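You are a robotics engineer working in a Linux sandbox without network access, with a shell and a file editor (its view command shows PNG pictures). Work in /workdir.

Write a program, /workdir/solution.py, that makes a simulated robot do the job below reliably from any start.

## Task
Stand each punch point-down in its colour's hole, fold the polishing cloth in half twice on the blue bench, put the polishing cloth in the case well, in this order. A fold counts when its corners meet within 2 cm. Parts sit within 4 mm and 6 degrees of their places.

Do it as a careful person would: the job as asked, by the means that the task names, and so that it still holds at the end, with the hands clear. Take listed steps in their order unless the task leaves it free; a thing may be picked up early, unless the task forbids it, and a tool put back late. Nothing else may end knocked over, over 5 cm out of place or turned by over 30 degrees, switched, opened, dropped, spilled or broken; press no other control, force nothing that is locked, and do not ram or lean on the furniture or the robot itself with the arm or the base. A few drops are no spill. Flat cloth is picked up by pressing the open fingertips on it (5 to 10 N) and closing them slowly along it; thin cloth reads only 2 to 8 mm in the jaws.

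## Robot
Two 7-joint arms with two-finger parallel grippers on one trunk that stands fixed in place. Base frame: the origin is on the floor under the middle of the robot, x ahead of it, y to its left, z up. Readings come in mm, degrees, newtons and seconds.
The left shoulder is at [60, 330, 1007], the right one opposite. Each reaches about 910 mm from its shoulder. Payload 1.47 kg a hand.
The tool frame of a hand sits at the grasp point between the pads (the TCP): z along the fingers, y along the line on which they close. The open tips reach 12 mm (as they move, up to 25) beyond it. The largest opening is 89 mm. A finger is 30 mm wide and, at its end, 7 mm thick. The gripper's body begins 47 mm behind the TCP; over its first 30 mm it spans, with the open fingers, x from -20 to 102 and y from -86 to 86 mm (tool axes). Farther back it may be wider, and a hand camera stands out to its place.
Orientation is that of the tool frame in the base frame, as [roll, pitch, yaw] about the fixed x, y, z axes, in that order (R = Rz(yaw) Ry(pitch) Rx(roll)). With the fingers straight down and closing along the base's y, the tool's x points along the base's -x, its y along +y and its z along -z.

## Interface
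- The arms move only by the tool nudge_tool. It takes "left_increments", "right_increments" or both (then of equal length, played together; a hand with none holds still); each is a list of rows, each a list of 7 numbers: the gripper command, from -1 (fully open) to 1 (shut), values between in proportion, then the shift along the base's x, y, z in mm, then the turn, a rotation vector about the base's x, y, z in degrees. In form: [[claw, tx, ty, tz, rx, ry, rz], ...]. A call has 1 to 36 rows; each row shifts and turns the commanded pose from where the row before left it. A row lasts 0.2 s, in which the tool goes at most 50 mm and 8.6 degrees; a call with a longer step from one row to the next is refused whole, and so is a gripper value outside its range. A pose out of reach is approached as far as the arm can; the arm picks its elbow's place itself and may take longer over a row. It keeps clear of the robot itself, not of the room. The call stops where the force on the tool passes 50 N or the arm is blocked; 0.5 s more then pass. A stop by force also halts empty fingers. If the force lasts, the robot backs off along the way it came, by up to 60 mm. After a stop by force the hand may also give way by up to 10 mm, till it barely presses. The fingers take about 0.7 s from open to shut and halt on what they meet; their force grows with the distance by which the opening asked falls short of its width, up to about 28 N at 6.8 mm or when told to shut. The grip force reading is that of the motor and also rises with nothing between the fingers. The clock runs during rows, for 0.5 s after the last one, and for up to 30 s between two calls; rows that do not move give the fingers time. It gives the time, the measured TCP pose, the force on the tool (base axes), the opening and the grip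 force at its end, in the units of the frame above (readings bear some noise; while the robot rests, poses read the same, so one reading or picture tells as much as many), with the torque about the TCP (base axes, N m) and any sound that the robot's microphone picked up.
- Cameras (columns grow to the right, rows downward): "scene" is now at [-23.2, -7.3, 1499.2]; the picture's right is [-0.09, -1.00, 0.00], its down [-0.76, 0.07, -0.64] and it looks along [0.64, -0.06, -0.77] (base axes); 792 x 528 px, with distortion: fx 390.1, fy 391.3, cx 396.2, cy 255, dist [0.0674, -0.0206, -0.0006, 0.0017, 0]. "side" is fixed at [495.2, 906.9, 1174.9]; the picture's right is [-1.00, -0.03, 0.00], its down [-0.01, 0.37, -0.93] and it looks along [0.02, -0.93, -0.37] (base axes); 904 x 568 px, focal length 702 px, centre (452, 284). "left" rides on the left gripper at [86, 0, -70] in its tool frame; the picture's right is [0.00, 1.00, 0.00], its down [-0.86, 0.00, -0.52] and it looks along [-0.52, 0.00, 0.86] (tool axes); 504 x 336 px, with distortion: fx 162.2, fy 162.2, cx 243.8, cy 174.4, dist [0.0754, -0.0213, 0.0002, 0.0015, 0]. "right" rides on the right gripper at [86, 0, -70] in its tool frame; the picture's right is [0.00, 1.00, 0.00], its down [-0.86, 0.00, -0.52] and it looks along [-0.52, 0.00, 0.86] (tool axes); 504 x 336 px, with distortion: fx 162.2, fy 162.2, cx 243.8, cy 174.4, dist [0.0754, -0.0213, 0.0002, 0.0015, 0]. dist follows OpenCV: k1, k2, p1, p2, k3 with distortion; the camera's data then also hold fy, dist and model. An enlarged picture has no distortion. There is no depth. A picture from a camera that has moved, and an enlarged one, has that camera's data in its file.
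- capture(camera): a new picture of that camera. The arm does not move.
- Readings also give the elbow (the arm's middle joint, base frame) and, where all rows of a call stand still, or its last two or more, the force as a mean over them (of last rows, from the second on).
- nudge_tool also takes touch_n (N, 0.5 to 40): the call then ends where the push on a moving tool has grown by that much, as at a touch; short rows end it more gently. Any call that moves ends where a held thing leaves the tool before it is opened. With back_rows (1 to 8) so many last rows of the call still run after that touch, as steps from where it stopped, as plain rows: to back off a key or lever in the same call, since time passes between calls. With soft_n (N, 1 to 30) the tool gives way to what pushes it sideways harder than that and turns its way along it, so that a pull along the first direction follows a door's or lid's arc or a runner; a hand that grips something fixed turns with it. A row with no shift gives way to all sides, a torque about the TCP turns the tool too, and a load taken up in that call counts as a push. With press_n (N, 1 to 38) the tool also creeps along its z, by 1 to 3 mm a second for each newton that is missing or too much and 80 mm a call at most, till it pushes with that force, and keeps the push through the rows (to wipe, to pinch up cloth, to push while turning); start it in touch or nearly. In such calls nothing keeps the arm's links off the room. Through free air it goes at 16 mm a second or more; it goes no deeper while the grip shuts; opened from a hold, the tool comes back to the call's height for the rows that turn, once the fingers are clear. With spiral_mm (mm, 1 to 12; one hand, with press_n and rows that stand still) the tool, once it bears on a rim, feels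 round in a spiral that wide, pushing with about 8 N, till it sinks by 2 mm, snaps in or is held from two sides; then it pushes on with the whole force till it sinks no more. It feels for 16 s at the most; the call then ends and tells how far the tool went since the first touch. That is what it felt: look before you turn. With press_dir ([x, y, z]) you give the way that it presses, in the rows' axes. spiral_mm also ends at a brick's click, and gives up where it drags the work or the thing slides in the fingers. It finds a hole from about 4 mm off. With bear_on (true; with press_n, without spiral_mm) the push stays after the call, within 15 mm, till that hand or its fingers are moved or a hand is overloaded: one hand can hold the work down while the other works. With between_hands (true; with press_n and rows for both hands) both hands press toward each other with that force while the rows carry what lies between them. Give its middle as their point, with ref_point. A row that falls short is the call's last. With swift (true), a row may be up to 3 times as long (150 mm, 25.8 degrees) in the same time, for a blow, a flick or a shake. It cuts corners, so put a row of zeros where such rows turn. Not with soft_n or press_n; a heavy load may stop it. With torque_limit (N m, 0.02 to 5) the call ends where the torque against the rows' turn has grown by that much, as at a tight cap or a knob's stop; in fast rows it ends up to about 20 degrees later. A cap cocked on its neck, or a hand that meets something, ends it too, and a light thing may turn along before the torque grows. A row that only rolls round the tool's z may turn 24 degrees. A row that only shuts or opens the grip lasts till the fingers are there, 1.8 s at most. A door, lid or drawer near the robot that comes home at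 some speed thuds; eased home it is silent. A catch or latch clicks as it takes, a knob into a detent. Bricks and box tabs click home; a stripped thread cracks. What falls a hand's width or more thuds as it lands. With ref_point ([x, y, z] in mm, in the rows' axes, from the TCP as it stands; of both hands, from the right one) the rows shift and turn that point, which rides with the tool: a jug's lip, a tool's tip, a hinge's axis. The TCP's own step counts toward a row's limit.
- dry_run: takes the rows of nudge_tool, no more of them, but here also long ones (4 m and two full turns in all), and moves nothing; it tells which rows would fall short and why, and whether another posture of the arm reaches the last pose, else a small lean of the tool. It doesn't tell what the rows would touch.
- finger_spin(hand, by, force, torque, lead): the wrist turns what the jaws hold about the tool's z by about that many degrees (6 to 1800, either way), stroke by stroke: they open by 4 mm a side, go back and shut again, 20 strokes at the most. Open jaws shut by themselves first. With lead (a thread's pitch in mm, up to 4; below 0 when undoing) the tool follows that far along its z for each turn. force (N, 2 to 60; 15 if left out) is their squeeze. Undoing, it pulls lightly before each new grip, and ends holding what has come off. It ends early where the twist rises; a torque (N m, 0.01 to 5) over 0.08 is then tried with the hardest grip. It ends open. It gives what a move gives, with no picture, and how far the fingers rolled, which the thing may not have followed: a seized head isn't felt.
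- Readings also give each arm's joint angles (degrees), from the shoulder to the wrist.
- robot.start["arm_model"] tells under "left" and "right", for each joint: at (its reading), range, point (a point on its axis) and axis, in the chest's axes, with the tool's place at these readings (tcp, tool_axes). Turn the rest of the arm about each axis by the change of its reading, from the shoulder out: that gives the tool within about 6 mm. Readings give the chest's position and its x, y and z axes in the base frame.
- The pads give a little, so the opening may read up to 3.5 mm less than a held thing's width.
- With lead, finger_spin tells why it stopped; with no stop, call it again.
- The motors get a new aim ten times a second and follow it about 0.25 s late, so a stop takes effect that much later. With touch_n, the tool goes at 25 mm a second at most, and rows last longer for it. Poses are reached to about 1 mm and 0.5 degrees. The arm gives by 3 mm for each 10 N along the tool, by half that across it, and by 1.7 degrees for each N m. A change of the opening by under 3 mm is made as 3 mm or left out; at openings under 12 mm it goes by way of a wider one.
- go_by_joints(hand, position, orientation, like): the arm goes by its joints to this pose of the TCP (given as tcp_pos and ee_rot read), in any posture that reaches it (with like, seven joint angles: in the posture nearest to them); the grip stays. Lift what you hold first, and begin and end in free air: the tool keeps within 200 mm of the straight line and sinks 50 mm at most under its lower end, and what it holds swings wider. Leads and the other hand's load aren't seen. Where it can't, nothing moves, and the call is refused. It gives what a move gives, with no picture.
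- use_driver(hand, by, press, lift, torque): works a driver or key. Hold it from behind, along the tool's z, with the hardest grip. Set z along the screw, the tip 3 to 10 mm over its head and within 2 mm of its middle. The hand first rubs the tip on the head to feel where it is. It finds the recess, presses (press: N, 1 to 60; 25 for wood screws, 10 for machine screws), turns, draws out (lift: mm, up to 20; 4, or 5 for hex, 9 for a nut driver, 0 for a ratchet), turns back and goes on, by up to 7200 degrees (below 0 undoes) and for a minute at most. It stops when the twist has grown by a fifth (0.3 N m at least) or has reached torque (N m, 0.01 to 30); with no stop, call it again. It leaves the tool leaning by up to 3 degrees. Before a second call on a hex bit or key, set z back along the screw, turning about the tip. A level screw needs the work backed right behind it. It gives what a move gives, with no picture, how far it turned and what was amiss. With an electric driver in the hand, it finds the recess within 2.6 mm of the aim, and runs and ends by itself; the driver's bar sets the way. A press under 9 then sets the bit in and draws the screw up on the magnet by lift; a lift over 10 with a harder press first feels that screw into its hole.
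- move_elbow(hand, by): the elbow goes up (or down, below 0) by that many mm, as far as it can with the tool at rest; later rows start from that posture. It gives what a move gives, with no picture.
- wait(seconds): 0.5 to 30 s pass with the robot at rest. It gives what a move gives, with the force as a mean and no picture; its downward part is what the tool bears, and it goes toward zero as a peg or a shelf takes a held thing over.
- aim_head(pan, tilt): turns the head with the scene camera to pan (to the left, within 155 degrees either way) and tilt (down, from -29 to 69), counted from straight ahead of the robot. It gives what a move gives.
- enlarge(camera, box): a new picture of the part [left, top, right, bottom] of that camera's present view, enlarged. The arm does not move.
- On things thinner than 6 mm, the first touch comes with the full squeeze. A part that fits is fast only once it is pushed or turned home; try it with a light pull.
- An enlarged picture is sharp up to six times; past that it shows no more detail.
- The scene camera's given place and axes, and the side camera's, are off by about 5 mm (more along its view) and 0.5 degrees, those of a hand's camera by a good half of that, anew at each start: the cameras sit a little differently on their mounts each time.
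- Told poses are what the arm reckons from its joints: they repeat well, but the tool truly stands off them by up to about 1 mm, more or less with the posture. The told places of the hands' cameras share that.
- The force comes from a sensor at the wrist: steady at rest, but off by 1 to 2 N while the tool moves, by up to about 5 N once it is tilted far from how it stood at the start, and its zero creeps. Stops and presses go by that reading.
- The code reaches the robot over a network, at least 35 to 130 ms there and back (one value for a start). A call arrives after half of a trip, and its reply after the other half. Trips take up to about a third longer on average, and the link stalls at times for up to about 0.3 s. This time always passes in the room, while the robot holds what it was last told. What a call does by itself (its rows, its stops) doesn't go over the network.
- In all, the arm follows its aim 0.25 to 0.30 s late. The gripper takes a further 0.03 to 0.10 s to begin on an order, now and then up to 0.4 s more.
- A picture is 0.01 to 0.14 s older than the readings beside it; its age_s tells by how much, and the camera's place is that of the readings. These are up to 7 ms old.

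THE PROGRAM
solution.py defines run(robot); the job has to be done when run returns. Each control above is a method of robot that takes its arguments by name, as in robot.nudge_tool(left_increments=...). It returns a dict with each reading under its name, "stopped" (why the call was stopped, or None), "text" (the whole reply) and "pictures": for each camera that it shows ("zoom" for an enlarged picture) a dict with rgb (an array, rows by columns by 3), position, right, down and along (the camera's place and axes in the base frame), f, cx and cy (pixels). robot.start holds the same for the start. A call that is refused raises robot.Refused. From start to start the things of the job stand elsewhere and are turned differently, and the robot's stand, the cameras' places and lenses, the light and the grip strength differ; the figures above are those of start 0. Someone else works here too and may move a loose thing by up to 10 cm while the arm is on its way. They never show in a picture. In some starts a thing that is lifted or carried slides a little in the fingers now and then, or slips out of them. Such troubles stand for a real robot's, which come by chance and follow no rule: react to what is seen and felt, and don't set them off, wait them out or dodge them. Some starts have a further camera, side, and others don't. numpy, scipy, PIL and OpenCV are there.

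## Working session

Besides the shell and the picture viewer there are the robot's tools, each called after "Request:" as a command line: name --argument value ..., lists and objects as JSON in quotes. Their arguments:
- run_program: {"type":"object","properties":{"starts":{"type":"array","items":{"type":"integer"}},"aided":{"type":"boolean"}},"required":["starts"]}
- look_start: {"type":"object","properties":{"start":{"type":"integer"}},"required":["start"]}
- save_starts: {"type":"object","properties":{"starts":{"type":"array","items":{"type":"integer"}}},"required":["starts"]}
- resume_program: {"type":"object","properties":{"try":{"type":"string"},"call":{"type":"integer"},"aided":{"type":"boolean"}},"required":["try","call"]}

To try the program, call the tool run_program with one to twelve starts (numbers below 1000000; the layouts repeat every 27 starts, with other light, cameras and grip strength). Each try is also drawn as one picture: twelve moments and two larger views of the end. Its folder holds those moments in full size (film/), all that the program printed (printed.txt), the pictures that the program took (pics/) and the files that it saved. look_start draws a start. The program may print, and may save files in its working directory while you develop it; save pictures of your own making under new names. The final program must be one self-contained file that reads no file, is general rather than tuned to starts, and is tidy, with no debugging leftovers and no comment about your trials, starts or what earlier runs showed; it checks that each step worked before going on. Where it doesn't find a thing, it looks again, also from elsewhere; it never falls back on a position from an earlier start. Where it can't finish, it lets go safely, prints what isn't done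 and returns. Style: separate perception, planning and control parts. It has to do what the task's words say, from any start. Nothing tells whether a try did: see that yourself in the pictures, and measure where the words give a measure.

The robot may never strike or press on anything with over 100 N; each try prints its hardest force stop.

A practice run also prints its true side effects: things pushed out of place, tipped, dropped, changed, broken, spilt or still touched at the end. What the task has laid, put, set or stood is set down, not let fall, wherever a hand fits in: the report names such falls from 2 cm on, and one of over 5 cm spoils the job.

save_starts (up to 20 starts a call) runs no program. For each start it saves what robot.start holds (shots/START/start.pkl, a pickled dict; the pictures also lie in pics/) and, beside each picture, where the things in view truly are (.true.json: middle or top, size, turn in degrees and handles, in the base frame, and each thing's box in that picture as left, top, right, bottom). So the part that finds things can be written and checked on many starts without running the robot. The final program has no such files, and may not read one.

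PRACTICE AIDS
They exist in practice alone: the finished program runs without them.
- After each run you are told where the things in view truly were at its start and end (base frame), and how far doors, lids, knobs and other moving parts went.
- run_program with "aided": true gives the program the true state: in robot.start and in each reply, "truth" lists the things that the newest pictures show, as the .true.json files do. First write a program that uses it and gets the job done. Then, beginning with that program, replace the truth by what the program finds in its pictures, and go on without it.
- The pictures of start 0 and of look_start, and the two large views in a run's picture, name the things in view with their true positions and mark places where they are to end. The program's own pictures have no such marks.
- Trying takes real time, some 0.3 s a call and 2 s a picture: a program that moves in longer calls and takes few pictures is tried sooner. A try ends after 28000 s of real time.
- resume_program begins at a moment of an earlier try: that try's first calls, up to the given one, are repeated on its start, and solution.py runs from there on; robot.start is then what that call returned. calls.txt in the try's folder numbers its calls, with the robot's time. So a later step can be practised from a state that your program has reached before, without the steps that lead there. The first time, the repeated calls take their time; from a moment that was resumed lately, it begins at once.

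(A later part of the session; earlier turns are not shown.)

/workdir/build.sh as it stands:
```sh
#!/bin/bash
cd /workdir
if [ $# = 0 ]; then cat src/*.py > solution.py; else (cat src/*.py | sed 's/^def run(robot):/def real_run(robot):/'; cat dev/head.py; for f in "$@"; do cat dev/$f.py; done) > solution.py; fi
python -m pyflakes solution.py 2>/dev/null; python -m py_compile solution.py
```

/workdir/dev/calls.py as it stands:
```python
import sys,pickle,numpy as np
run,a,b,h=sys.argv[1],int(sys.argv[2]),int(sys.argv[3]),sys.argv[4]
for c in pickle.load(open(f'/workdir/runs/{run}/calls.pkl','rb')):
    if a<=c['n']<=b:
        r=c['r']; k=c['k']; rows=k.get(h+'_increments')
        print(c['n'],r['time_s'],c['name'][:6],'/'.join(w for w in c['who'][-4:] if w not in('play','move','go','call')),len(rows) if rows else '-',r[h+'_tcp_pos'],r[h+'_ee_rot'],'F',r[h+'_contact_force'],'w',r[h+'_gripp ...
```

```bash
cd /workdir && python dev/calls.py 074_start139 1 56 right; cat dev/head.py; cat dev/all.py
```

```text
5 481.7 nudge_ trial 36 [620.9, -325.2, 1050.2] [156.0, -2.3, 86.2] F [-0.2, 0.2, 0.1] w 49.6 0.1 
6 484.9 nudge_ trial 12 [827.4, -44.9, 1043.7] [127.2, -4.1, 82.3] F [0.6, 0.0, -0.1] w 49.6 0.1 
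7 485.8 nudge_ travel 1 [830.6, -45.0, 1045.4] [127.1, -4.1, 82.4] F [0.4, -0.1, 0.0] w 49.6 0.0 
8 488.0 nudge_ trial 7 [848.3, -45.0, 900.6] [121.7, -0.3, 81.9] F [0.5, -0.2, 0.2] w 49.6 0.1 
10 492.1 nudge_ trial 17 [643.7, -17.8, 780.8] [137.9, -0.1, 82.0] F [2.3, -0.5, 3.9] w 49.2 0.1 
12 496.9 nudge_ trial 16 [829.0, -42.7, 1042.9] [127.3, -3.9, 82.5] F [0.3, 0.0, 0.1] w 49.6 0.1 
13 497.8 nudge_ travel 1 [829.4, -45.2, 1044.5] [126.8, -4.3, 82.0] F [0.2, -0.1, 0.1] w 49.6 0.1 
14 500.0 nudge_ trial 7 [850.3, -45.1, 901.6] [122.3, 0.0, 81.9] F [0.5, -0.2, 0.2] w 49.6 0.0 
16 501.6 nudge_ trial 3 [799.4, -39.6, 894.4] [123.9, 0.2, 82.3] F [0.5, -0.3, 0.0] w 49.6 0.0 
18 502.9 nudge_ trial 2 [773.8, -35.1, 868.8] [126.1, -0.2, 81.8] F [0.2, 0.2, -0.1] w 49.6 0.0 
20 504.4 nudge_ trial 3 [748.6, -31.3, 833.5] [129.8, 0.2, 82.1] F [0.5, -0.3, 0.2] w 49.6 0.0 
22 506.0 nudge_ trial 4 [692.5, -23.9, 797.9] [135.8, 0.1, 81.9] F [0.6, 0.0, 0.3] w 49.6 0.0 
24 507.4 nudge_ trial 2 [663.5, -19.6, 784.6] [138.1, -0.2, 81.8] F [0.5, -0.2, 0.0] w 49.6 0.0 
26 508.5 nudge_ trial 2 [643.0, -16.7, 780.8] [137.9, 0.0, 82.2] F [2.5, -0.7, 4.2] w 49.2 0.0 
28 513.2 nudge_ trial 19 [829.3, -44.4, 1041.4] [127.3, -4.1, 82.0] F [0.4, -0.1, -0.1] w 49.6 0.0 
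29 514.9 nudge_ travel 1 [831.2, -44.4, 1044.3] [127.3, -4.1, 82.6] F [0.2, -0.2, -0.1] w 49.6 0.1 
30 517.0 nudge_ trial 7 [848.4, -46.0, 902.7] [121.6, -0.1, 82.1] F [0.4, -0.3, 0.1] w 49.6 0.0 
32 521.1 nudge_ trial 17 [643.5, -16.4, 780.2] [138.2, -0.2, 81.8] F [2.7, -0.8, 4.2] w 49.2 0.1 
34 526.7 nudge_ trial 24 [827.7, -44.0, 1041.6] [127.1, -4.2, 82.1] F [0.3, -0.2, 0.3] w 49.6 0.0 
35 527.5 nudge_ travel 1 [830.6, -44.8, 1044.6] [127.0, -4.2, 82.7] F [0.2, 0.0, 0.0] w 49.6 0.1 
36 529.6 nudge_ trial 7 [849.1, -44.7, 902.2] [121.7, 0.1, 81.8] F [0.4, -0.4, -0.1] w 49.6 0.1 
37 533.7 nudge_ trial 17 [643.0, -18.1, 780.3] [138.1, -0.1, 82.0] F [2.4, -0.8, 5.2] w 49.2 0.0 
39 540.4 nudge_ trial 28 [829.1, -43.6, 1041.4] [127.1, -4.2, 82.2] F [0.2, 0.1, 0.0] w 49.6 0.0 
40 541.2 nudge_ travel 1 [830.2, -44.0, 1045.1] [127.1, -4.1, 82.2] F [0.4, -0.1, -0.3] w 49.6 0.1 
41 543.3 nudge_ trial 7 [848.8, -45.3, 901.3] [121.8, 0.0, 82.2] F [0.1, 0.1, -0.1] w 49.6 0.0 
42 547.3 nudge_ trial 17 [643.6, -17.2, 780.5] [138.0, 0.0, 82.2] F [2.4, -0.5, 4.1] w 49.2 0.2 
44 554.5 nudge_ trial 32 [828.6, -43.5, 1042.7] [127.3, -4.2, 82.2] F [0.6, 0.6, 0.7] w 49.6 0.0 
45 555.4 nudge_ travel 1 [830.6, -45.5, 1044.2] [126.8, -4.2, 82.2] F [0.5, -0.2, 0.2] w 49.6 0.1 
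46 557.5 nudge_ trial 7 [848.7, -45.7, 901.0] [122.0, 0.1, 82.1] F [0.3, -0.2, -0.2] w 49.6 0.0 
47 561.6 nudge_ trial 17 [643.1, -16.1, 780.8] [137.9, -0.2, 81.9] F [2.5, 0.0, 3.7] w 49.2 0.1 
49 570.4 nudge_ trial 36 [776.8, -17.6, 1042.4] [127.3, -3.8, 82.4] F [0.5, 0.2, 0.2] w 49.6 0.0 
50 572.3 nudge_ trial 2 [828.0, -43.3, 1043.3] [127.2, -3.8, 82.3] F [0.3, -0.3, -0.1] w 49.6 0.0 
51 573.9 nudge_ travel 1 [830.3, -44.7, 1044.5] [127.2, -4.3, 82.3] F [0.5, 0.1, 0.2] w 49.6 0.0 
52 576.2 nudge_ trial 7 [849.3, -45.3, 900.7] [121.7, 0.1, 82.0] F [0.7, -0.3, -0.1] w 49.6 0.1 
53 580.2 nudge_ trial 17 [643.3, -17.3, 780.8] [137.9, -0.3, 82.1] F [2.7, -0.3, 4.9] w 49.2 0.1 


# ---- DEV ----
import pickle, time, sys, re, traceback
VERBOSE=False; SHOW=None
class Spy:
    def __init__(s, robot):
        s.r=robot; s.Refused=robot.Refused; s.log=[]; s.t0=time.time(); s.tag=''; s.truth={}; s.n=0; s.calls=[]
        s.start=robot.start if 'left_tcp_pos' in robot.start else robot.wait(seconds=0.5); s.last=s.start; s.note(robot.start)
    def note(s,r):
        for t in r.get('truth') or []: s.truth[t['name']]=t
    def __getattr__(s,name):
        def call(**k):
            r=getattr(s.r,name)(**k); s.note(r); s.n+=1
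            if 'left_tcp_pos' in r:
                s.last=r; s.calls.append(dict(n=s.n,name=name,k=k,who=[f.name for f in traceback.extract_stack()][-7:-1],r={a:b for a,b in r.items() if a not in('pictures','arm_model')}))
                if SHOW: s.show(SHOW,name+' '+str(r['stopped'] or '')[:60])
                if r['stopped'] and 'touch_n' not in k and 'held thing' not in r['stopped']: print('STOPPED',s.n,r['time_s'],r['stopped'][:150])
            if name in('capture','enlarge'):
                f=sys._getframe(1); names=[]
                while f: names.append(f.f_code.co_name); f=f.f_back
                who=next((n for n in names if n not in('capture','look','call','<listcomp>','<lambda>','look_from_above','view_cloth','locate_cloth','shove','_picture')),'')
                s.log.append(dict(tag=(s.tag or who),n=s.n,cam=k['camera'],pic=list(r['pictures'].values())[0],truth=r.get('truth'),state={a:b for a,b in s.last.items() if a not in('pictures','truth','text','arm_model')}))
            return r
        return call
    def show(s,h,tag=''):
        L=s.last; print(tag,'#%d'%s.n,L['time_s'],h[0],L[h+'_tcp_pos'],'F',L[h+'_contact_force'],'w',L[h+'_gripper_width'],L[h+'_finger_force'])
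    def save(s): pickle.dump(s.log,open('log.pkl','wb')); pickle.dump(s.calls,open('calls.pkl','wb'))
def true_case(T):
    c=T['gift case']; return Case(np.array(c['centre'][:2])+94*unit(c['yaw']+90),c['yaw'])
def true_punches(T): return {c:np.array(T[c+' grip punch']['centre'][:2]) for c in COLOURS if c+' grip punch' in T}
def run(robot):
    global S
    S=Spy(robot)
    try: trial(S)
    except Failed as e: print('FAILED',e)
    finally: S.save(); print('sim',S.last['time_s'],'real %.0f'%(time.time()-S.t0),'calls',S.n)
def note(*a):
    out=[]; t=S.truth.get('polishing cloth')
    if a[0].startswith('cloth') and t:
        K=np.array(t['own_corners']); D=sorted(round(length(K[i]-K[j])) for i in range(4) for j in range(i))
        a=a+('| open %.2f top %d'%(t['lies_open'],t['top_z']-740),'d',D if D[0]<30 else [D[0],D[-2],D[-1]], ' '.join('%d,%d,%d'%(k[0],k[1],k[2]-740) for k in K) if D[-1]<60 else [int(k[2]-740) for k in K] if t['lies_open']>.9 or D[0]<30 else '', t['centre'] if 'well' in a[0] else '')
    for x in a:
        if a[0] in (" hover"," insert"," done"," over") and not VERBOSE and not any(v is None for v in a) or a[0] in COLOURS and not VERBOSE: return
        if a[0] in ('lies',' upright') and isinstance(x,str) and x+' grip punch' in S.truth: t=S.truth[x+' grip punch']; out.append('[true %s tilt %s]'%(t['centre'],t['tilt']))
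        if isinstance(x,str) and x in COLOURS and x+' grip punch' in S.truth and a[0]==' over':
            t=S.truth[x+' grip punch']; out.append('true foot %s tilt %s'%(t['foot_top_z'][0],t['tilt']))
        elif isinstance(x,np.ndarray): out.append(str(x.round(1).tolist()))
        elif isinstance(x,float): out.append('%.1f'%x)
        elif isinstance(x,tuple): out.append(re.sub(r'np.float64\((-?\d+\.\d)\d*\)|(\.\d)\d+',r'\1\2',str(x)))
        else: out.append(str(x))
    print('#%d %.0f'%(S.n,S.last['time_s']),*out)
def peek(h):
    L=S.last; S.tag='peek'; p=np.array(L[h+'_tcp_pos']); w=Picture(S.r.start['pictures']['scene']) if 'pictures' in S.r.start and 'scene' in S.r.start['pictures'] else Picture(S.capture(camera='scene')['pictures']['scene'])
    S.enlarge(camera='scene',box=[int(e) for e in w.frame(np.r_[circle(p,90,p[2]),circle(p,170 if p[2]>900 else 90,740)])]); S.tag=''

def known_bench(S,rig):
    S.capture(camera='scene'); S.capture(camera='left'); S.capture(camera='right'); T=S.truth; b=Bench(rig); b.case=true_case(T); k=T.get('tempering block'); P=true_punches(T)
    b.edge=T['blue bench']['top'][0]-423 if 'top' in T['blue bench'] else T['blue bench']['centre'][0]-423
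    b.placed=[c for c in P if length(P[c]-b.case.hole(c))<5]
    if k: mid=np.array(k['centre'][:2]); b.rack=Rack(mid,k['yaw'],{c:P[c] for c in P if length(P[c]-mid)<130})
    for h in SHOULDER: rig.opening[h]=0 if rig.squeeze(h)>10 else rig.width(h)
    return b
def trial(S):
    real_run(S)
```

```bash
cd /workdir && cat src/62_bench.py src/70_punches.py src/90_run.py
```

```text
PARK = {LEFT: Pose(np.array([330.0, 560.0, 1100.0]), pointing_down(20)),
        RIGHT: Pose(np.array([330.0, -560.0, 1100.0]), pointing_down(-20))}
WORK_AREA = np.array([620.0, -120.0])


class Bench:
    """What is known about the things on the bench, and the looks that keep it up to date."""

    def __init__(self, rig):
        self.rig = rig
        self.case = None
        self.rack = None
        self.placed = []        # the punches that stand in their holes
        self.strays = {}        # those that have dropped into a wrong hole, and where
        self.edge = None
        self.cloth = None

    def travel(self, hand, goal, opening=None):
        """Up to the travel height, across, and down to the goal; tells whether the hand got there."""
        rig = self.rig
        for attempt in range(3):
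            if attempt == 2:
                rig.go(hand, aloft(hand, rig.pose(hand), 50))
                rig.rest(hand, aloft(hand, goal, 50))
            low = [pose for pose in (rig.pose(hand), goal) if tip_of(pose)[2] < TRAVEL_HEIGHT - 1]
            stopped = rig.go(hand, *[aloft(hand, pose) for pose in low], goal, opening=opening)
            if rig.arrived(hand, goal) or (stopped and "force" in stopped):
                break
            note("travel short", hand, rig.pose(hand).p - goal.p, [l for l in rig.state["text"].split("\n") if "reach" in l] if not stopped else stopped[:70])
        return rig.arrived(hand, goal)

    def park(self, hand):
        rig = self.rig
        if not rig.arrived(hand, PARK[hand]):
            rig.go(hand, aloft(hand, rig.pose(hand), 130 if rig.holds_punch(hand) else 60))
            rig.rest(hand, PARK[hand])

    def give_way(self, hand):
        """Takes the other hand out of this one's way."""
        self.park(LEFT if hand == RIGHT else RIGHT)

    def standing(self):
        return {**self.rack.punches, **self.strays, **{colour: self.case.hole(colour) for colour in self.placed}}

    def look_from_above(self, hand, xy, radius, height=450.0, aside=(0, 0), yaw=None, opening=OPEN):
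        """A picture of the bench round xy, from a camera that stands over it or that far aside."""
        yaw = azimuth(hand, xy) if yaw is None else yaw
        target = at_height(np.asarray(xy)[:2] + aside - 0.26 * height * unit(yaw), BENCH_Z)
        self.travel(hand, viewpoint(hand, target, height, yaw, 15), opening)
        return self.rig.look(hand, circle(xy, radius, BENCH_Z))

    def overviews(self, hand):
        """Wide pictures of the bench from one place after another."""
        self.park(hand)
        yield self.rig.capture("scene")
        side = 1 if hand == LEFT else -1
        for y in (150, 400, -50):
            target = np.array([620, side * y, BENCH_Z])
            self.travel(hand, viewpoint(hand, target, 450, azimuth(hand, target), 30))
            yield self.rig.capture(hand)

    def search(self, hand, find, confirm, what):
        """Looks for a thing from afar until a close look confirms the place."""
        for picture in self.overviews(hand):
            guess = find(picture)
            found = None if guess is None else confirm(guess)
            if found is not None:
                return found
        raise Failed(f"the {what} is nowhere to be seen")

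    def view_rings(self, hand, swivel, pitch):
        """(picture, case) from a close look at the rings, or None."""
        case = self.case
        self.travel(hand, viewpoint(hand, at_height(case.middle, HOLE_TOP), 270,
                                    azimuth(hand, case.middle) + swivel, pitch))
        picture = self.rig.look(hand, np.concatenate([circle(case.hole(COLOURS[end]), 30, HOLE_TOP) for end in (0, -1)]))
        found = find_case(picture, case, 40)
        return None if found is None else (picture, found)

    def look_into(self, hand, case):
        """A picture from over the well, whence neither the bar nor the punches hide anything."""
        return self.look_from_above(hand, case.place([0, -94]), 240, 400, -50 * case.axes[1], opening=None)

    def view_case(self, hand, guess):
        """The case, if it lies near the guess."""
        for _ in range(2):
            picture = self.look_into(hand, guess)
            spotted = spot_case(picture, guess.well, 130)
            if spotted is None or length(spotted.middle - guess.middle) < 40:
                break
            guess = spotted
        return spotted and find_case(picture, spotted, 12)

    def locate_case(self, hand):
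        seen = self.case and self.view_case(hand, self.case)
        self.case = seen or self.search(hand, lambda picture: spot_case(picture, WORK_AREA, 380),
                                        lambda guess: self.view_case(hand, guess), "case")
        note("case", self.case.middle, self.case.angle)

    def calibrate(self, hand):
        """Measures how the hand's camera sits on its mount, from three looks at the rings."""
        for _ in range(3):
            sightings = [self.view_rings(hand, swivel, pitch) for swivel, pitch in ((-80, 0), (0, 30), (80, 0))]
            if all(sightings) and np.ptp([case.middle for _, case in sightings], axis=0).max() < 15:
                error, self.case = mount_error(sightings)
                self.rig.mount_error[hand] += error
                note("mount", hand, error)
                return
            self.locate_case(hand)

    def survey(self):
        """Finds the case and the bench's edge, and calibrates both hands' cameras."""
        for hand in (LEFT, RIGHT):
            self.give_way(hand)
            self.locate_case(hand)
            self.calibrate(hand)
            if hand == LEFT:
                self.locate_edge()

    def view_rack(self, middle, angle, margin):
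        """The rack and its punches from a close look at its side, or None."""
        rig = self.rig
        for _ in range(3):
            target = at_height(middle, HOLE_TOP + 35)
            self.travel(RIGHT, viewpoint(RIGHT, target, 290, nearest(angle, azimuth(RIGHT, middle), 180) + 90, 0), OPEN)
            row = find_rack(rig.look(RIGHT, circle(middle, 140 + margin, target[2])), middle, margin + 20)
            if row is None:
                return None
            (middle, angle), margin = row, 50
            if length(middle - target[:2]) < 35:
                break
        holes = row_holes(middle, angle)
        found = punches_in_holes(rig.look(RIGHT, row_space(middle, angle)),
                                 [colour for colour in COLOURS if colour not in self.placed], dict(enumerate(holes)))
        return Rack(middle, angle, {colour: holes[k] for colour, k in found.items()})

    def locate_rack(self):
        seen = self.rack and self.view_rack(self.rack.middle, self.rack.angle, margin=110)
        self.rack = seen or self.search(RIGHT, lambda picture: locate_rack(picture, WORK_AREA - [0, 100], 330),
                                        lambda guess: self.view_rack(*guess, margin=50), "rack")
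        note("rack", self.rack.middle, self.rack.angle, len(self.rack.punches))

    def view_well(self, hand):
        """The outline of the cloth in or on the case, or None."""
        self.give_way(hand)
        self.locate_case(hand)
        return find_cloth_in_case(self.look_into(hand, self.case), self.case)

    def check_holes(self, colour):
        """Finds out whether that punch stands in one of the holes that were free."""
        self.locate_case(RIGHT)
        holes = {hole: self.case.hole(hole) for hole in COLOURS}
        taken = [xy for other, xy in self.standing().items() if other != colour]
        free = {hole: xy for hole, xy in holes.items() if all(length(xy - other) > 15 for other in taken)}
        self.strays.pop(colour, None)
        for pose in side_views(self.case)[:2]:
            if self.travel(RIGHT, pose, OPEN):
                picture = self.rig.look(RIGHT, row_space(self.case.middle, self.case.angle))
                hole = punches_in_holes(picture, [colour], free).get(colour)
                note("holes", colour, hole)
                if hole == colour:
                    return self.placed.append(colour)
                if hole is not None:
                    return self.strays.update({colour: holes[hole]})

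    def locate_fallen(self, colour, near):
        """Looks for a fallen punch near a place, and then ever farther off."""
        grid = pattern_grid(130, 650, 260).reshape(-1, 2) + [[(self.edge + 900) / 2, 0]]
        places = [np.asarray(near)[:2]] + sorted((xy + [dx, 0] for xy in grid for dx in (-130, 130)),
                                                 key=lambda xy: length(xy - near[:2]))
        for place in places:
            hand = RIGHT if place[1] < 150 else LEFT
            self.give_way(hand)
            for fit in spot_fallen(self.look_from_above(hand, place, 240, 420), colour, place, 300, self.edge):
                middle = fit[:2] + 30 * unit(fit[3])
                punch = find_fallen([self.look_from_above(hand, middle, 100, 320, aside * unit(fit[3] + 60))
                                     for aside in (0, 85, -85)], colour, fit)
                if punch is not None:
                    return punch
        raise Failed(f"the {colour} punch has fallen and is nowhere to be seen")

    def locate_edge(self):
        y = self.case.left_end + 300
        guess = find_bench_edge(self.rig.capture("scene"), [350, y - 300], 220)
        for x in ([] if guess is None else [guess + 20]) + [300, 450]:
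            self.edge = find_bench_edge(self.look_from_above(LEFT, [x + 60, y], 170, yaw=0), [x, y], 100)
            if self.edge is not None:
                return
        raise Failed("the bench's edge is nowhere to be seen")

    def view_cloth(self, around, radius=250.0):
        """The cloth's outline from above, or None; looks again if it lies off the middle of the picture."""
        for _ in range(3):
            cloth = find_cloth(self.look_from_above(LEFT, around, radius, yaw=0), around, radius + 60, self.case)
            if cloth is None or np.abs(cloth.points - around).max() < radius - 5:
                break
            around, radius = cloth.centre, 250.0
        return cloth

    def locate_cloth(self, around=None, radius=250.0):
        seen = None if around is None else self.view_cloth(np.asarray(around, float), radius)
        self.cloth = seen or self.search(LEFT, lambda picture: find_cloth(picture, [620, 300], 560, self.case),
                                         lambda guess: self.view_cloth(guess.centre), "cloth")
        note("cloth", self.cloth.centre)
        return self.cloth


class PunchJob:
    """Moves the punches from the rack into their holes, longest first, with the right hand."""

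    APPROACH_OPENING = 30.0
    MOST_TRIES = 12

    def __init__(self, rig, bench):
        self.rig, self.bench = rig, bench
        self.tries = dict.fromkeys(COLOURS, 0)

    def do(self):
        """Goes on until every punch has been seen in its hole, or has been given up."""
        bench = self.bench
        bench.locate_rack()
        while (colour := self.next_colour()) is not None:
            self.tries[colour] += 1
            try:
                if self.transfer(colour):
                    bench.placed.append(colour)
                else:
                    self.recover(colour)
            except Failed as trouble:
                print("Trouble:", trouble)
                self.tries[colour] += self.MOST_TRIES // 2
                self.let_go()

    def next_colour(self):
        """Punches in wrong holes come first, those whose own holes are free foremost; then the longest."""
        bench = self.bench
        waiting = [colour for colour in COLOURS if colour not in bench.placed and self.tries[colour] < self.MOST_TRIES]
        return max(waiting, default=None, key=lambda colour: (
            all(length(xy - bench.case.hole(colour)) > 10 for xy in bench.strays.values()),
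            colour in bench.strays, PUNCH_LENGTH[colour]))

    def recover(self, colour):
        """After a mishap, sees to it that the punch stands in some hole, and that its place is known."""
        rig, bench = self.rig, self.bench
        self.let_go()
        near = tip_of(rig.pose(RIGHT))
        bench.locate_rack()
        if colour not in bench.rack.punches:
            bench.check_holes(colour)
            if colour not in bench.standing():
                Rescue(rig, bench).do(colour, near)
                bench.park(LEFT)
                bench.park(RIGHT)
                bench.locate_rack()

    def let_go(self):
        """Lowers a punch that is still in a hand onto the well's floor, where it cannot roll away."""
        rig = self.rig
        for hand in filter(rig.holds_punch, (LEFT, RIGHT)):
            above = leaning(hand, self.bench.case.well, SWING_HEIGHT - BENCH_Z - 40, rig.pose(hand).R)
            rig.go(hand, rig.raised(hand, above.p[2] - rig.pose(hand).p[2]), above, Pose(above.p - [0, 0, 130], above.R))
            rig.go(hand, rig.raised(hand, -150), touch_n=5)
            rig.jaws([hand], 40)

    def holding(self):
        return self.rig.holds_punch(RIGHT)

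    def transfer(self, colour):
        bench = self.bench
        row = Rack(bench.case.middle, bench.case.angle, bench.strays) if colour in bench.strays else bench.rack
        if colour not in row.punches:
            return False
        others = punch_points({other: xy for other, xy in bench.standing().items() if other != colour})
        hold = plan_hold(colour, row, bench.case, others)
        if hold is None:
            raise Failed(f"the {colour} punch or its hole is out of reach")
        note(colour, hold)
        return self.pick(colour, hold, row.punches[colour], yaw_at_rack(hold, colour, row, others)[1]) and self.place(colour, hold)

    def see_punch(self, colour, xy, reach):
        points = np.r_[circle(xy, 16 + reach, head_height(colour)), circle(xy, 16 + reach, HOLE_TOP)]
        return find_punch(self.rig.look(RIGHT, points), colour, xy, reach)

    def pick(self, colour, hold, near, yaw):
        """Takes the punch that stands near that place, and lifts it clear."""
        rig, top = self.rig, head_height(colour)
        if not self.bench.travel(RIGHT, hold.pose(near, top + hold.depth + 15, yaw), opening=self.APPROACH_OPENING):
            self.bench.park(RIGHT)
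            return False
        xy = self.see_punch(colour, near, 7)
        note(" hover", None if xy is None else xy - near)
        if xy is None:
            return False
        grasp, clear = hold.pose(xy, top, yaw), hold.pose(xy, CARRY_HEIGHT + PUNCH_LENGTH[colour], yaw)
        rig.go(RIGHT, hold.pose(xy, top + hold.depth + 5, yaw), grasp, touch_n=8)
        if not rig.arrived(RIGHT, grasp, 3):
            return False
        rig.jaws([RIGHT], 0)
        if self.holding():
            rig.go(RIGHT, clear, step=25)
        if not rig.arrived(RIGHT, clear, 6):
            if self.holding():
                rig.go(RIGHT, grasp, touch_n=8)
            rig.jaws([RIGHT], FINGER_ROOM)
            return False
        for row in (self.bench.rack.punches, self.bench.strays):
            row.pop(colour, None)
        return self.holding()

    def carry(self, colour, hold, yaw):
        """Takes the punch to above its hole; tells whether the arm got there."""
        rig, bench, case = self.rig, self.bench, self.bench.case
        route = carry_route(hold.axis(rig.pose(RIGHT)), case.hole(colour),
                            [bench.rack[:2], (case.middle, case.angle)], bench.standing().values())
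        yaws = [yaw_of(rig.pose(RIGHT).R)] * (len(route) > 2) + [yaw] * len(route)
        way = [hold.pose(xy, CARRY_HEIGHT + PUNCH_LENGTH[colour], y) for xy, y in zip(route, yaws)]
        rig.go(RIGHT, *way, step=35)
        return rig.arrived(RIGHT, way[-1], 5)

    def place(self, colour, hold):
        """Stands the held punch in its hole; tells whether it is then seen there."""
        rig, bench, top, just_located = self.rig, self.bench, head_height(colour), False
        for _ in range(5):
            near = bench.case.hole(colour)
            yaw = yaw_at_case(hold, colour, bench.case, punch_points(bench.standing()))[1]
            if yaw is None:
                return False
            arrived = self.carry(colour, hold, yaw)
            if not self.holding():
                return False
            if not arrived:
                note("carry short", colour)
                bench.park(RIGHT)
                continue
            spot = spot_for_look(hold, near, yaw, bench.standing().values())
            if length(spot - near) > 1:
                rig.go(RIGHT, hold.pose(spot, CARRY_HEIGHT + PUNCH_LENGTH[colour], yaw), step=35)
            picture = rig.look(RIGHT, circle(near, 32, HOLE_TOP))
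            hole = find_hole(picture, colour, near, 9)
            note(" over", None if hole is None else hole - near, colour)
            if just_located and hole is None:
                hole = near
            if hole is None or not (just_located or shows_ring(picture, colour, hole)):
                bench.locate_case(RIGHT)
                rig.go(RIGHT, hold.pose(bench.case.hole(colour), SWING_HEIGHT, yaw))
                just_located = True
            elif self.insert(hold, hole, top, yaw):
                rig.jaws([RIGHT], FINGER_ROOM)
                rig.go(RIGHT, hold.pose(hole, top + hold.depth + 25, yaw), step=30)
                bench.case = Case(bench.case.middle + hole - near, bench.case.angle)
                seen = self.see_punch(colour, hole, 5)
                note(" done", None if seen is None else seen - hole, colour)
                return seen is not None
            else:
                rig.go(RIGHT, hold.pose(hole, CARRY_HEIGHT + PUNCH_LENGTH[colour], yaw), step=25)
        return False

    def insert(self, hold, xy, top, yaw):
        """Lowers the punch by feel until it stands on the floor of the hole."""
        rig = self.rig
        seated = hold.pose(xy, top, yaw)
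        rig.go(RIGHT, hold.pose(xy, top + HOLE_TOP - HOLE_FLOOR + 10, yaw))
        free, aim, searched = rig.force(RIGHT), seated.p - [0, 0, 3], False
        for _ in range(5):
            before = rig.pose(RIGHT).p[2]
            rig.go(RIGHT, Pose(aim, seated.R), touch_n=7)
            above, push = rig.pose(RIGHT).p[2] - seated.p[2], rig.force(RIGHT) - free
            note(" insert", round(above, 1), push)
            stuck = before - rig.pose(RIGHT).p[2] < 2
            if not self.holding():
                return False
            if above < 4 or (stuck and above < 22):
                return True
            if stuck and searched:
                return False
            if stuck:
                rig.go(RIGHT, rig.raised(RIGHT, 2))
                rig.jaws([RIGHT], 0, 0, press_n=8, press_dir=DOWN, spiral_mm=4)
                note(" spiral", rig.pose(RIGHT).p - seated.p)
                aim[:2], searched = rig.pose(RIGHT).p[:2], True
            else:
                aim[:2] += np.clip(0.3 * push[:2], -1.5, 1.5)
        return False


def run(robot):
    rig = Rig(robot)
    bench = Bench(rig)
    punches, cloth = PunchJob(rig, bench), ClothJob(rig, bench)
    stowed = False
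    try:
        bench.survey()
        punches.do()
        bench.park(RIGHT)
        cloth.do()
        stowed = True
    except (Failed, robot.Refused) as trouble:
        print("Trouble:", trouble)
        with suppress(robot.Refused):
            (cloth if cloth.begun else punches).let_go()
    for hand in (LEFT, RIGHT):
        with suppress(robot.Refused):
            bench.park(hand)
    undone = [f"the {colour} punch is not in its hole" for colour in COLOURS if colour not in bench.placed]
    undone += [] if stowed else ["the cloth does not lie folded in the well"]
    print("Not done: " + "; ".join(undone) if undone else "Done.")
```

```bash
cd /workdir && cp -r src src_075 && ./build.sh all
```

```text
(no output)
```

Request:
run_program --starts '[190,192,193,195,200,202,203,206,208,210,211,213]' --aided true

```text
start 190: the program ran to its end; ended at 526 s after 303 calls; force stops 0; side effects: none; picture: runs/075_start190/film.png
truly, at the start (base frame, mm): gift case middle [700.0, -64.0, 771.0], turned -178.0 degrees; white grip punch middle [534.0, -375.0, 802.0], turned -96.0 degrees; yellow grip punch middle [411.0, -361.0, 804.0], turned -96.0 degrees; orange grip punch middle [595.0, -382.0, 806.0], turned -96.0 degrees; red grip punch middle [472.0, -368.0, 808.0], turned -96.0 degrees; pink grip punch middle [626.0, -385.0, 810.0], turned -96.0 degrees; purple grip punch middle [380.0, -357.0, 812.0], turned -96.0 degrees; blue grip punch middle [503.0, -371.0, 814.0], turned -96.0 degrees; green grip punch middle [565.0, -378.0, 816.0], turned -96.0 degrees; black grip punch middle [441.0, -364.0, 818.0], turned -96.0 degrees; polishing cloth middle [505.0, 219.0, 756.0], its own corners [[506.0, 284.0, 741.0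], [586.0, 242.0, 741.0], [605.0, 127.0, 741.0], [384.0, 217.0, 741.0]], 38% lying open; blue bench top [755.0, 50.0, 740.0], turned -90.0 degrees; case well top [699.0, -45.0, 746.0], turned -178.0 degrees; tempering block middle [503.0, -371.0, 771.0], turned -6.0 degrees
truly, at the end (base frame, mm): gift case middle [700.0, -64.0, 771.0], turned -178.0 degrees; white grip punch middle [827.0, -153.0, 802.0], turned -88.0 degrees; yellow grip punch middle [796.0, -154.0, 804.0], turned -101.0 degrees; orange grip punch middle [765.0, -155.0, 806.0], turned -88.0 degrees; red grip punch middle [734.0, -156.0, 808.0], turned -88.0 degrees; pink grip punch middle [703.0, -158.0, 810.0], turned -73.0 degrees; purple grip punch middle [672.0, -159.0, 812.0], turned -64.0 degrees; blue grip punch middle [641.0, -160.0, 814.0], turned -73.0 degrees; green grip punch middle [610.0, -161.0, 816.0], turned -73.0 degrees; black grip punch middle [579.0, -162.0, 818.0], turned -73.0 degrees; polishing cloth middle [699.0, -43.0, 749.0], its own corners [[771.0, 26.0, 749.0], [768.0, 24.0, 747.0], [761.0, 32.0, 752.0], [768.0, 29.0, 750.0]], 27% lying open; blue bench top [755.0, 50.0, 740.0], turned -90.0 degrees; case well top [699.0, -45.0, 746.0], turned -178.0 degrees; tempering block middle [503.0, -372.0, 771.0], turned -6.0 degrees
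82.1
#14 22 mount left [1.8, 2.9, -3.2, 0.0, 0.1, 0.1]
#22 32 case [701.2, -161.1] 182.2
#28 42 mount right [-1.7, -2.2, 1.0, 0.1, -0.1, 0.1]
#34 50 rack [501.8, -371.6] -6.6 9
#91 135 case [701.6, -156.6] 182.0
#132 192 rack [501.6, -371.5] -6.8 2
#160 242 case [702.7, -157.1] 182.0
#165 250 cloth [501.6, 200.1] | open 0.38 top 52 d [90, 204, 239]  
#165 250 flat? 0.369 [222.2, 175.1, 154.3, 129.3]
#172 261 cloth [408.3, 420.7] | open 0.39 top 43 d [63, 224, 245]  
#172 261 corner [531.0, 425.8] 198.7 3.3
#179 279 cloth [548.6, 362.4] | open 0.67 top 15 d [209, 294, 418]  
#179 279 flat? 0.638 [287.8, 206.6, 218.9, 288.0]
#186 291 cloth [429.6, 428.6] | open 0.67 top 20 d [209, 292, 412]  
#186 291 corner [577.8, 441.2] 184.5 5.2
#193 310 cloth [549.0, 363.9] | open 0.97 top 9 d [285, 394, 422] [1, 1, 1, 1] 
#193 310 flat? 0.943 [283.8, 280.5, 282.4, 288.2]
#215 350 cloth [547.4, 364.3] | open 1.00 top 5 d [291, 408, 421] [1, 1, 1, 1] 
#215 350 tent [548.9, 364.7] -58.1 [14.0, 14.0, 18.0, 20.0, 18.0, 8.0, 3.0, 2.0]
#224 381  hold (2.8, 17.3) (2.4, 27.8)
#233 399 cloth [582.6, 307.4] | open 0.53 top 17 d [5, 8, 292, 296, 299, 303] [3, 1, 1, 3] 
#233 399 folded? [5.9, 7.5] 0.952
#239 409 cloth [499.3, 598.2] | open 0.52 top 17 d [5, 8, 292, 296, 299, 303] [3, 1, 1, 3] 
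#249 425 cloth [501.2, 597.8] | open 0.52 top 13 d [5, 8, 290, 294, 297, 301] [3, 1, 1, 3] 
#255 434 cloth [458.6, 598.5] | open 0.51 top 11 d [7, 7, 286, 292, 292, 298] [3, 1, -12, -8] 
#255 434  offer 3.7 -0.2 [293.3, 151.0]
#257 441  hold (2.8, 27.6)
#259 444  page 294.1 14.6 0.9
#265 453 cloth [531.7, 596.8] | open 0.27 top 16 d [3, 4, 4, 5, 7, 9] 604,667,3 608,666,1 601,667,6 608,667,4 
#271 461 cloth [532.5, 596.9] | open 0.27 top 15 d [3, 4, 4, 5, 7, 9] 604,667,3 609,666,1 601,667,6 608,667,4 
#271 461 folded? [1.9, 3.3] 0.977
#273 464 case [702.4, -157.1] 182.1
#273 464 lay right [-162.0, -113.0]
#279 477 cloth [378.1, 188.8] | open 0.26 top 12 d [3, 4, 5, 5, 8, 9] 447,262,3 452,262,1 444,261,6 452,262,4 
#279 477  offer 1.1 -0.2 [150.2, 150.4]
#285 486 cloth [376.9, 90.8] | open 0.26 top 11 d [3, 4, 4, 4, 7, 9] 446,164,3 450,164,1 443,163,6 450,164,4 
#285 486  offer -0.6 0.0 [149.0, 150.4]
#290 500  hold (6.0, 28.1)
#299 520 case [702.0, -157.3] 182.0
#301 522 cloth well [698.1, -44.4] (array([696., -46.]), -10.4) | open 0.27 top 21 d [4, 4, 6, 8, 12, 12] 771,26,9 768,24,7 761,32,12 768,29,10 [699.0, -43.0, 749.0]
#301 522 folded? [5.5, 9.3] 0.963
Done.
sim 526.2 real 961 calls 303

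start 192: the program ran to its end; ended at 507 s after 280 calls; force stops 0; side effects: none; picture: runs/075_start192/film.png
truly, at the start (base frame, mm): gift case middle [640.0, -72.0, 771.0], turned 76.0 degrees; white grip punch middle [606.0, -349.0, 802.0], turned -80.0 degrees; yellow grip punch middle [484.0, -370.0, 804.0], turned -80.0 degrees; orange grip punch middle [667.0, -339.0, 806.0], turned -80.0 degrees; red grip punch middle [545.0, -360.0, 808.0], turned -80.0 degrees; pink grip punch middle [697.0, -334.0, 810.0], turned -80.0 degrees; purple grip punch middle [453.0, -375.0, 812.0], turned -80.0 degrees; blue grip punch middle [575.0, -354.0, 814.0], turned -80.0 degrees; green grip punch middle [636.0, -344.0, 816.0], turned -80.0 degrees; black grip punch middle [514.0, -365.0, 818.0], turned -80.0 degrees; polishing cloth middle [538.0, 262.0, 760.0], its own corners [[563.0, 316.0, 741.0], [599.0, 234.0, 776.0], [597.0, 149.0, 741.0], [429.0, 305.0, 741.0]], 34% lying open; blue bench top [805.0, 50.0, 740.0], turned -90.0 degrees; case well top [658.0, -77.0, 746.0], turned 76.0 degrees
truly, at the end (base frame, mm): gift case middle [640.0, -72.0, 771.0], turned 76.0 degrees; white grip punch middle [519.0, -171.0, 802.0], turned -19.0 degrees; yellow grip punch middle [527.0, -141.0, 804.0], turned -9.0 degrees; orange grip punch middle [534.0, -110.0, 806.0], turned -18.0 degrees; red grip punch middle [541.0, -80.0, 808.0], turned -19.0 degrees; pink grip punch middle [549.0, -50.0, 810.0], turned -18.0 degrees; purple grip punch middle [556.0, -20.0, 812.0], turned -9.0 degrees; blue grip punch middle [563.0, 10.0, 814.0], turned -19.0 degrees; green grip punch middle [571.0, 41.0, 816.0], turned -16.0 degrees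; black grip punch middle [577.0, 71.0, 818.0], turned -39.0 degrees; polishing cloth middle [660.0, -79.0, 749.0], its own corners [[709.0, -168.0, 748.0], [713.0, -158.0, 747.0], [706.0, -159.0, 752.0], [704.0, -168.0, 749.0]], 28% lying open; blue bench top [805.0, 50.0, 740.0], turned -90.0 degrees; case well top [658.0, -76.0, 746.0], turned 76.0 degrees
#8 13 case [548.8, -51.6] 76.5
#14 23 mount left [0.1, 0.7, 4.1, -0.0, 0.0, -0.0]
#22 32 case [545.0, -51.1] 76.4
#28 41 mount right [-1.7, -1.1, 6.2, 0.0, -0.0, -0.0]
#34 50 rack [573.5, -354.2] 9.7 9
#146 228 case [548.8, -50.9] 76.6
#151 236 cloth [527.9, 245.4] | open 0.34 top 49 d [92, 188, 229]  
#151 236 flat? 0.341 [206.8, 174.0, 121.9, 151.8]
#157 246 cloth [455.5, 416.4] | open 0.38 top 45 d [68, 214, 226]  
#157 246 corner [581.5, 414.5] 200.4 17.6
#164 265 cloth [598.4, 364.3] | open 0.64 top 19 d [137, 292, 413]  
#164 265 flat? 0.615 [275.7, 288.6, 282.6, 143.0]
#170 277 cloth [456.3, 411.8] | open 0.62 top 23 d [128, 289, 399]  
#170 277 corner [598.2, 448.2] 190.0 8.8
#177 295 cloth [598.7, 349.5] | open 0.98 top 7 d [285, 396, 421] [1, 1, 1, 1] 
#177 295 flat? 0.955 [284.6, 285.4, 280.8, 288.5]
#199 334 cloth [603.6, 349.3] | open 1.00 top 4 d [291, 408, 422] [1, 1, 1, 1] 
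#199 334 tent [605.7, 350.1] -56.2 [18.0, 18.0, 21.0, 27.0, 25.0, 16.0, 12.0, 11.0]
#208 370  hold (2.3, 20.9) (2.7, 7.5)
#217 388 cloth [618.4, 323.2] | open 0.52 top 17 d [6, 7, 292, 297, 297, 301] [4, 1, 1, 3] 
#217 388 folded? [3.4, 5.7] 0.979
#223 398 cloth [556.9, 597.3] | open 0.51 top 16 d [6, 7, 294, 298, 298, 302] [4, 1, 1, 3] 
#233 414 cloth [556.5, 595.2] | open 0.52 top 13 d [6, 7, 292, 296, 296, 300] [4, 1, 1, 3] 
#239 423 cloth [513.4, 600.5] | open 0.51 top 13 d [6, 6, 289, 293, 293, 297] [4, 1, -8, -7] 
#239 423  offer 3.1 -0.3 [290.2, 151.5]
#241 430  hold (2.7, 27.9)
#243 433  page 296.0 14.9 -0.3
#249 443 cloth [588.3, 598.1] | open 0.28 top 15 d [2, 5, 5, 6, 8, 9] 658,669,2 660,669,1 654,669,6 662,672,4 
#255 451 cloth [588.2, 598.3] | open 0.28 top 13 d [2, 5, 5, 6, 7, 9] 658,669,2 660,669,1 655,669,6 663,672,4 
#255 451 folded? [4.7, 6.0] 0.975
#257 455 case [548.9, -51.4] 76.6
#257 455 lay left [-162.0, -113.0]
#263 468 cloth [432.3, 596.4] | open 0.29 top 11 d [2, 5, 5, 6, 8, 9] 501,668,2 503,668,1 497,668,6 505,671,4 
#263 468  offer 1.7 0.0 [154.3, 152.0]
#266 477  hold (4.7, 27.7)
#276 502 case [549.0, -51.3] 76.7
#278 504 cloth well [659.0, -77.3] (array([659., -76.]), -8.6) | open 0.28 top 17 d [5, 9, 10, 10, 11, 14] 709,-168,8 713,-158,7 706,-159,12 704,-168,9 [660.0, -79.0, 749.0]
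#278 504 folded? [7.1, 9.5] 0.953
Done.
sim 507.4 real 921 calls 280

start 193: the program ran to its end; ended at 501 s after 296 calls; force stops 0; side effects: none; picture: runs/075_start193/film.png
truly, at the start (base frame, mm): gift case middle [707.0, -45.0, 771.0], turned 172.0 degrees; white grip punch middle [610.0, -322.0, 802.0], turned -90.0 degrees; yellow grip punch middle [486.0, -323.0, 804.0], turned -90.0 degrees; orange grip punch middle [672.0, -322.0, 806.0], turned -90.0 degrees; red grip punch middle [548.0, -323.0, 808.0], turned -90.0 degrees; pink grip punch middle [703.0, -322.0, 810.0], turned -90.0 degrees; purple grip punch middle [455.0, -323.0, 812.0], turned -90.0 degrees; blue grip punch middle [579.0, -322.0, 814.0], turned -90.0 degrees; green grip punch middle [641.0, -322.0, 816.0], turned -90.0 degrees; black grip punch middle [517.0, -323.0, 818.0], turned -90.0 degrees; polishing cloth middle [552.0, 258.0, 757.0], its own corners [[582.0, 327.0, 741.0], [636.0, 254.0, 741.0], [591.0, 130.0, 741.0], [428.0, 316.0, 741.0]], 39% lying open; blue bench top [755.0, 100.0, 740.0], turned -90.0 degrees; case well top [710.0, -27.0, 746.0], turned 172.0 degrees
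truly, at the end (base frame, mm): gift case middle [707.0, -45.0, 771.0], turned 172.0 degrees; white grip punch middle [817.0, -156.0, 802.0], turned -90.0 degrees; yellow grip punch middle [786.0, -151.0, 804.0], turned -98.0 degrees; orange grip punch middle [756.0, -147.0, 806.0], turned -98.0 degrees; red grip punch middle [725.0, -142.0, 808.0], turned -91.0 degrees; pink grip punch middle [694.0, -139.0, 810.0], turned -75.0 degrees; purple grip punch middle [664.0, -134.0, 812.0], turned -76.0 degrees; blue grip punch middle [633.0, -130.0, 814.0], turned -76.0 degrees; green grip punch middle [602.0, -125.0, 816.0], turned -76.0 degrees; black grip punch middle [572.0, -121.0, 818.0], turned -68.0 degrees; polishing cloth middle [710.0, -26.0, 749.0], its own corners [[782.0, 34.0, 752.0], [794.0, 31.0, 750.0], [791.0, 32.0, 749.0], [787.0, 31.0, 747.0]], 27% lying open; blue bench top [755.0, 100.0, 740.0], turned -90.0 degrees; case well top [710.0, -27.0, 746.0], turned 172.0 degrees
#8 12 case [690.3, -140.0] 172.0
#14 22 mount left [-0.1, -2.0, 0.7, 0.1, -0.3, 0.0]
#22 34 case [696.9, -130.9] 172.1
#28 44 mount right [1.7, 2.1, -4.2, -0.5, 0.1, 0.1]
#34 54 rack [578.6, -321.8] 0.3 9
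#93 134 case [694.4, -136.8] 172.1
#153 224 case [693.4, -138.9] 171.9
#158 231 cloth [537.4, 247.7] | open 0.39 top 61 d [91, 217, 247]  
#158 231 flat? 0.378 [234.4, 180.0, 133.0, 148.4]
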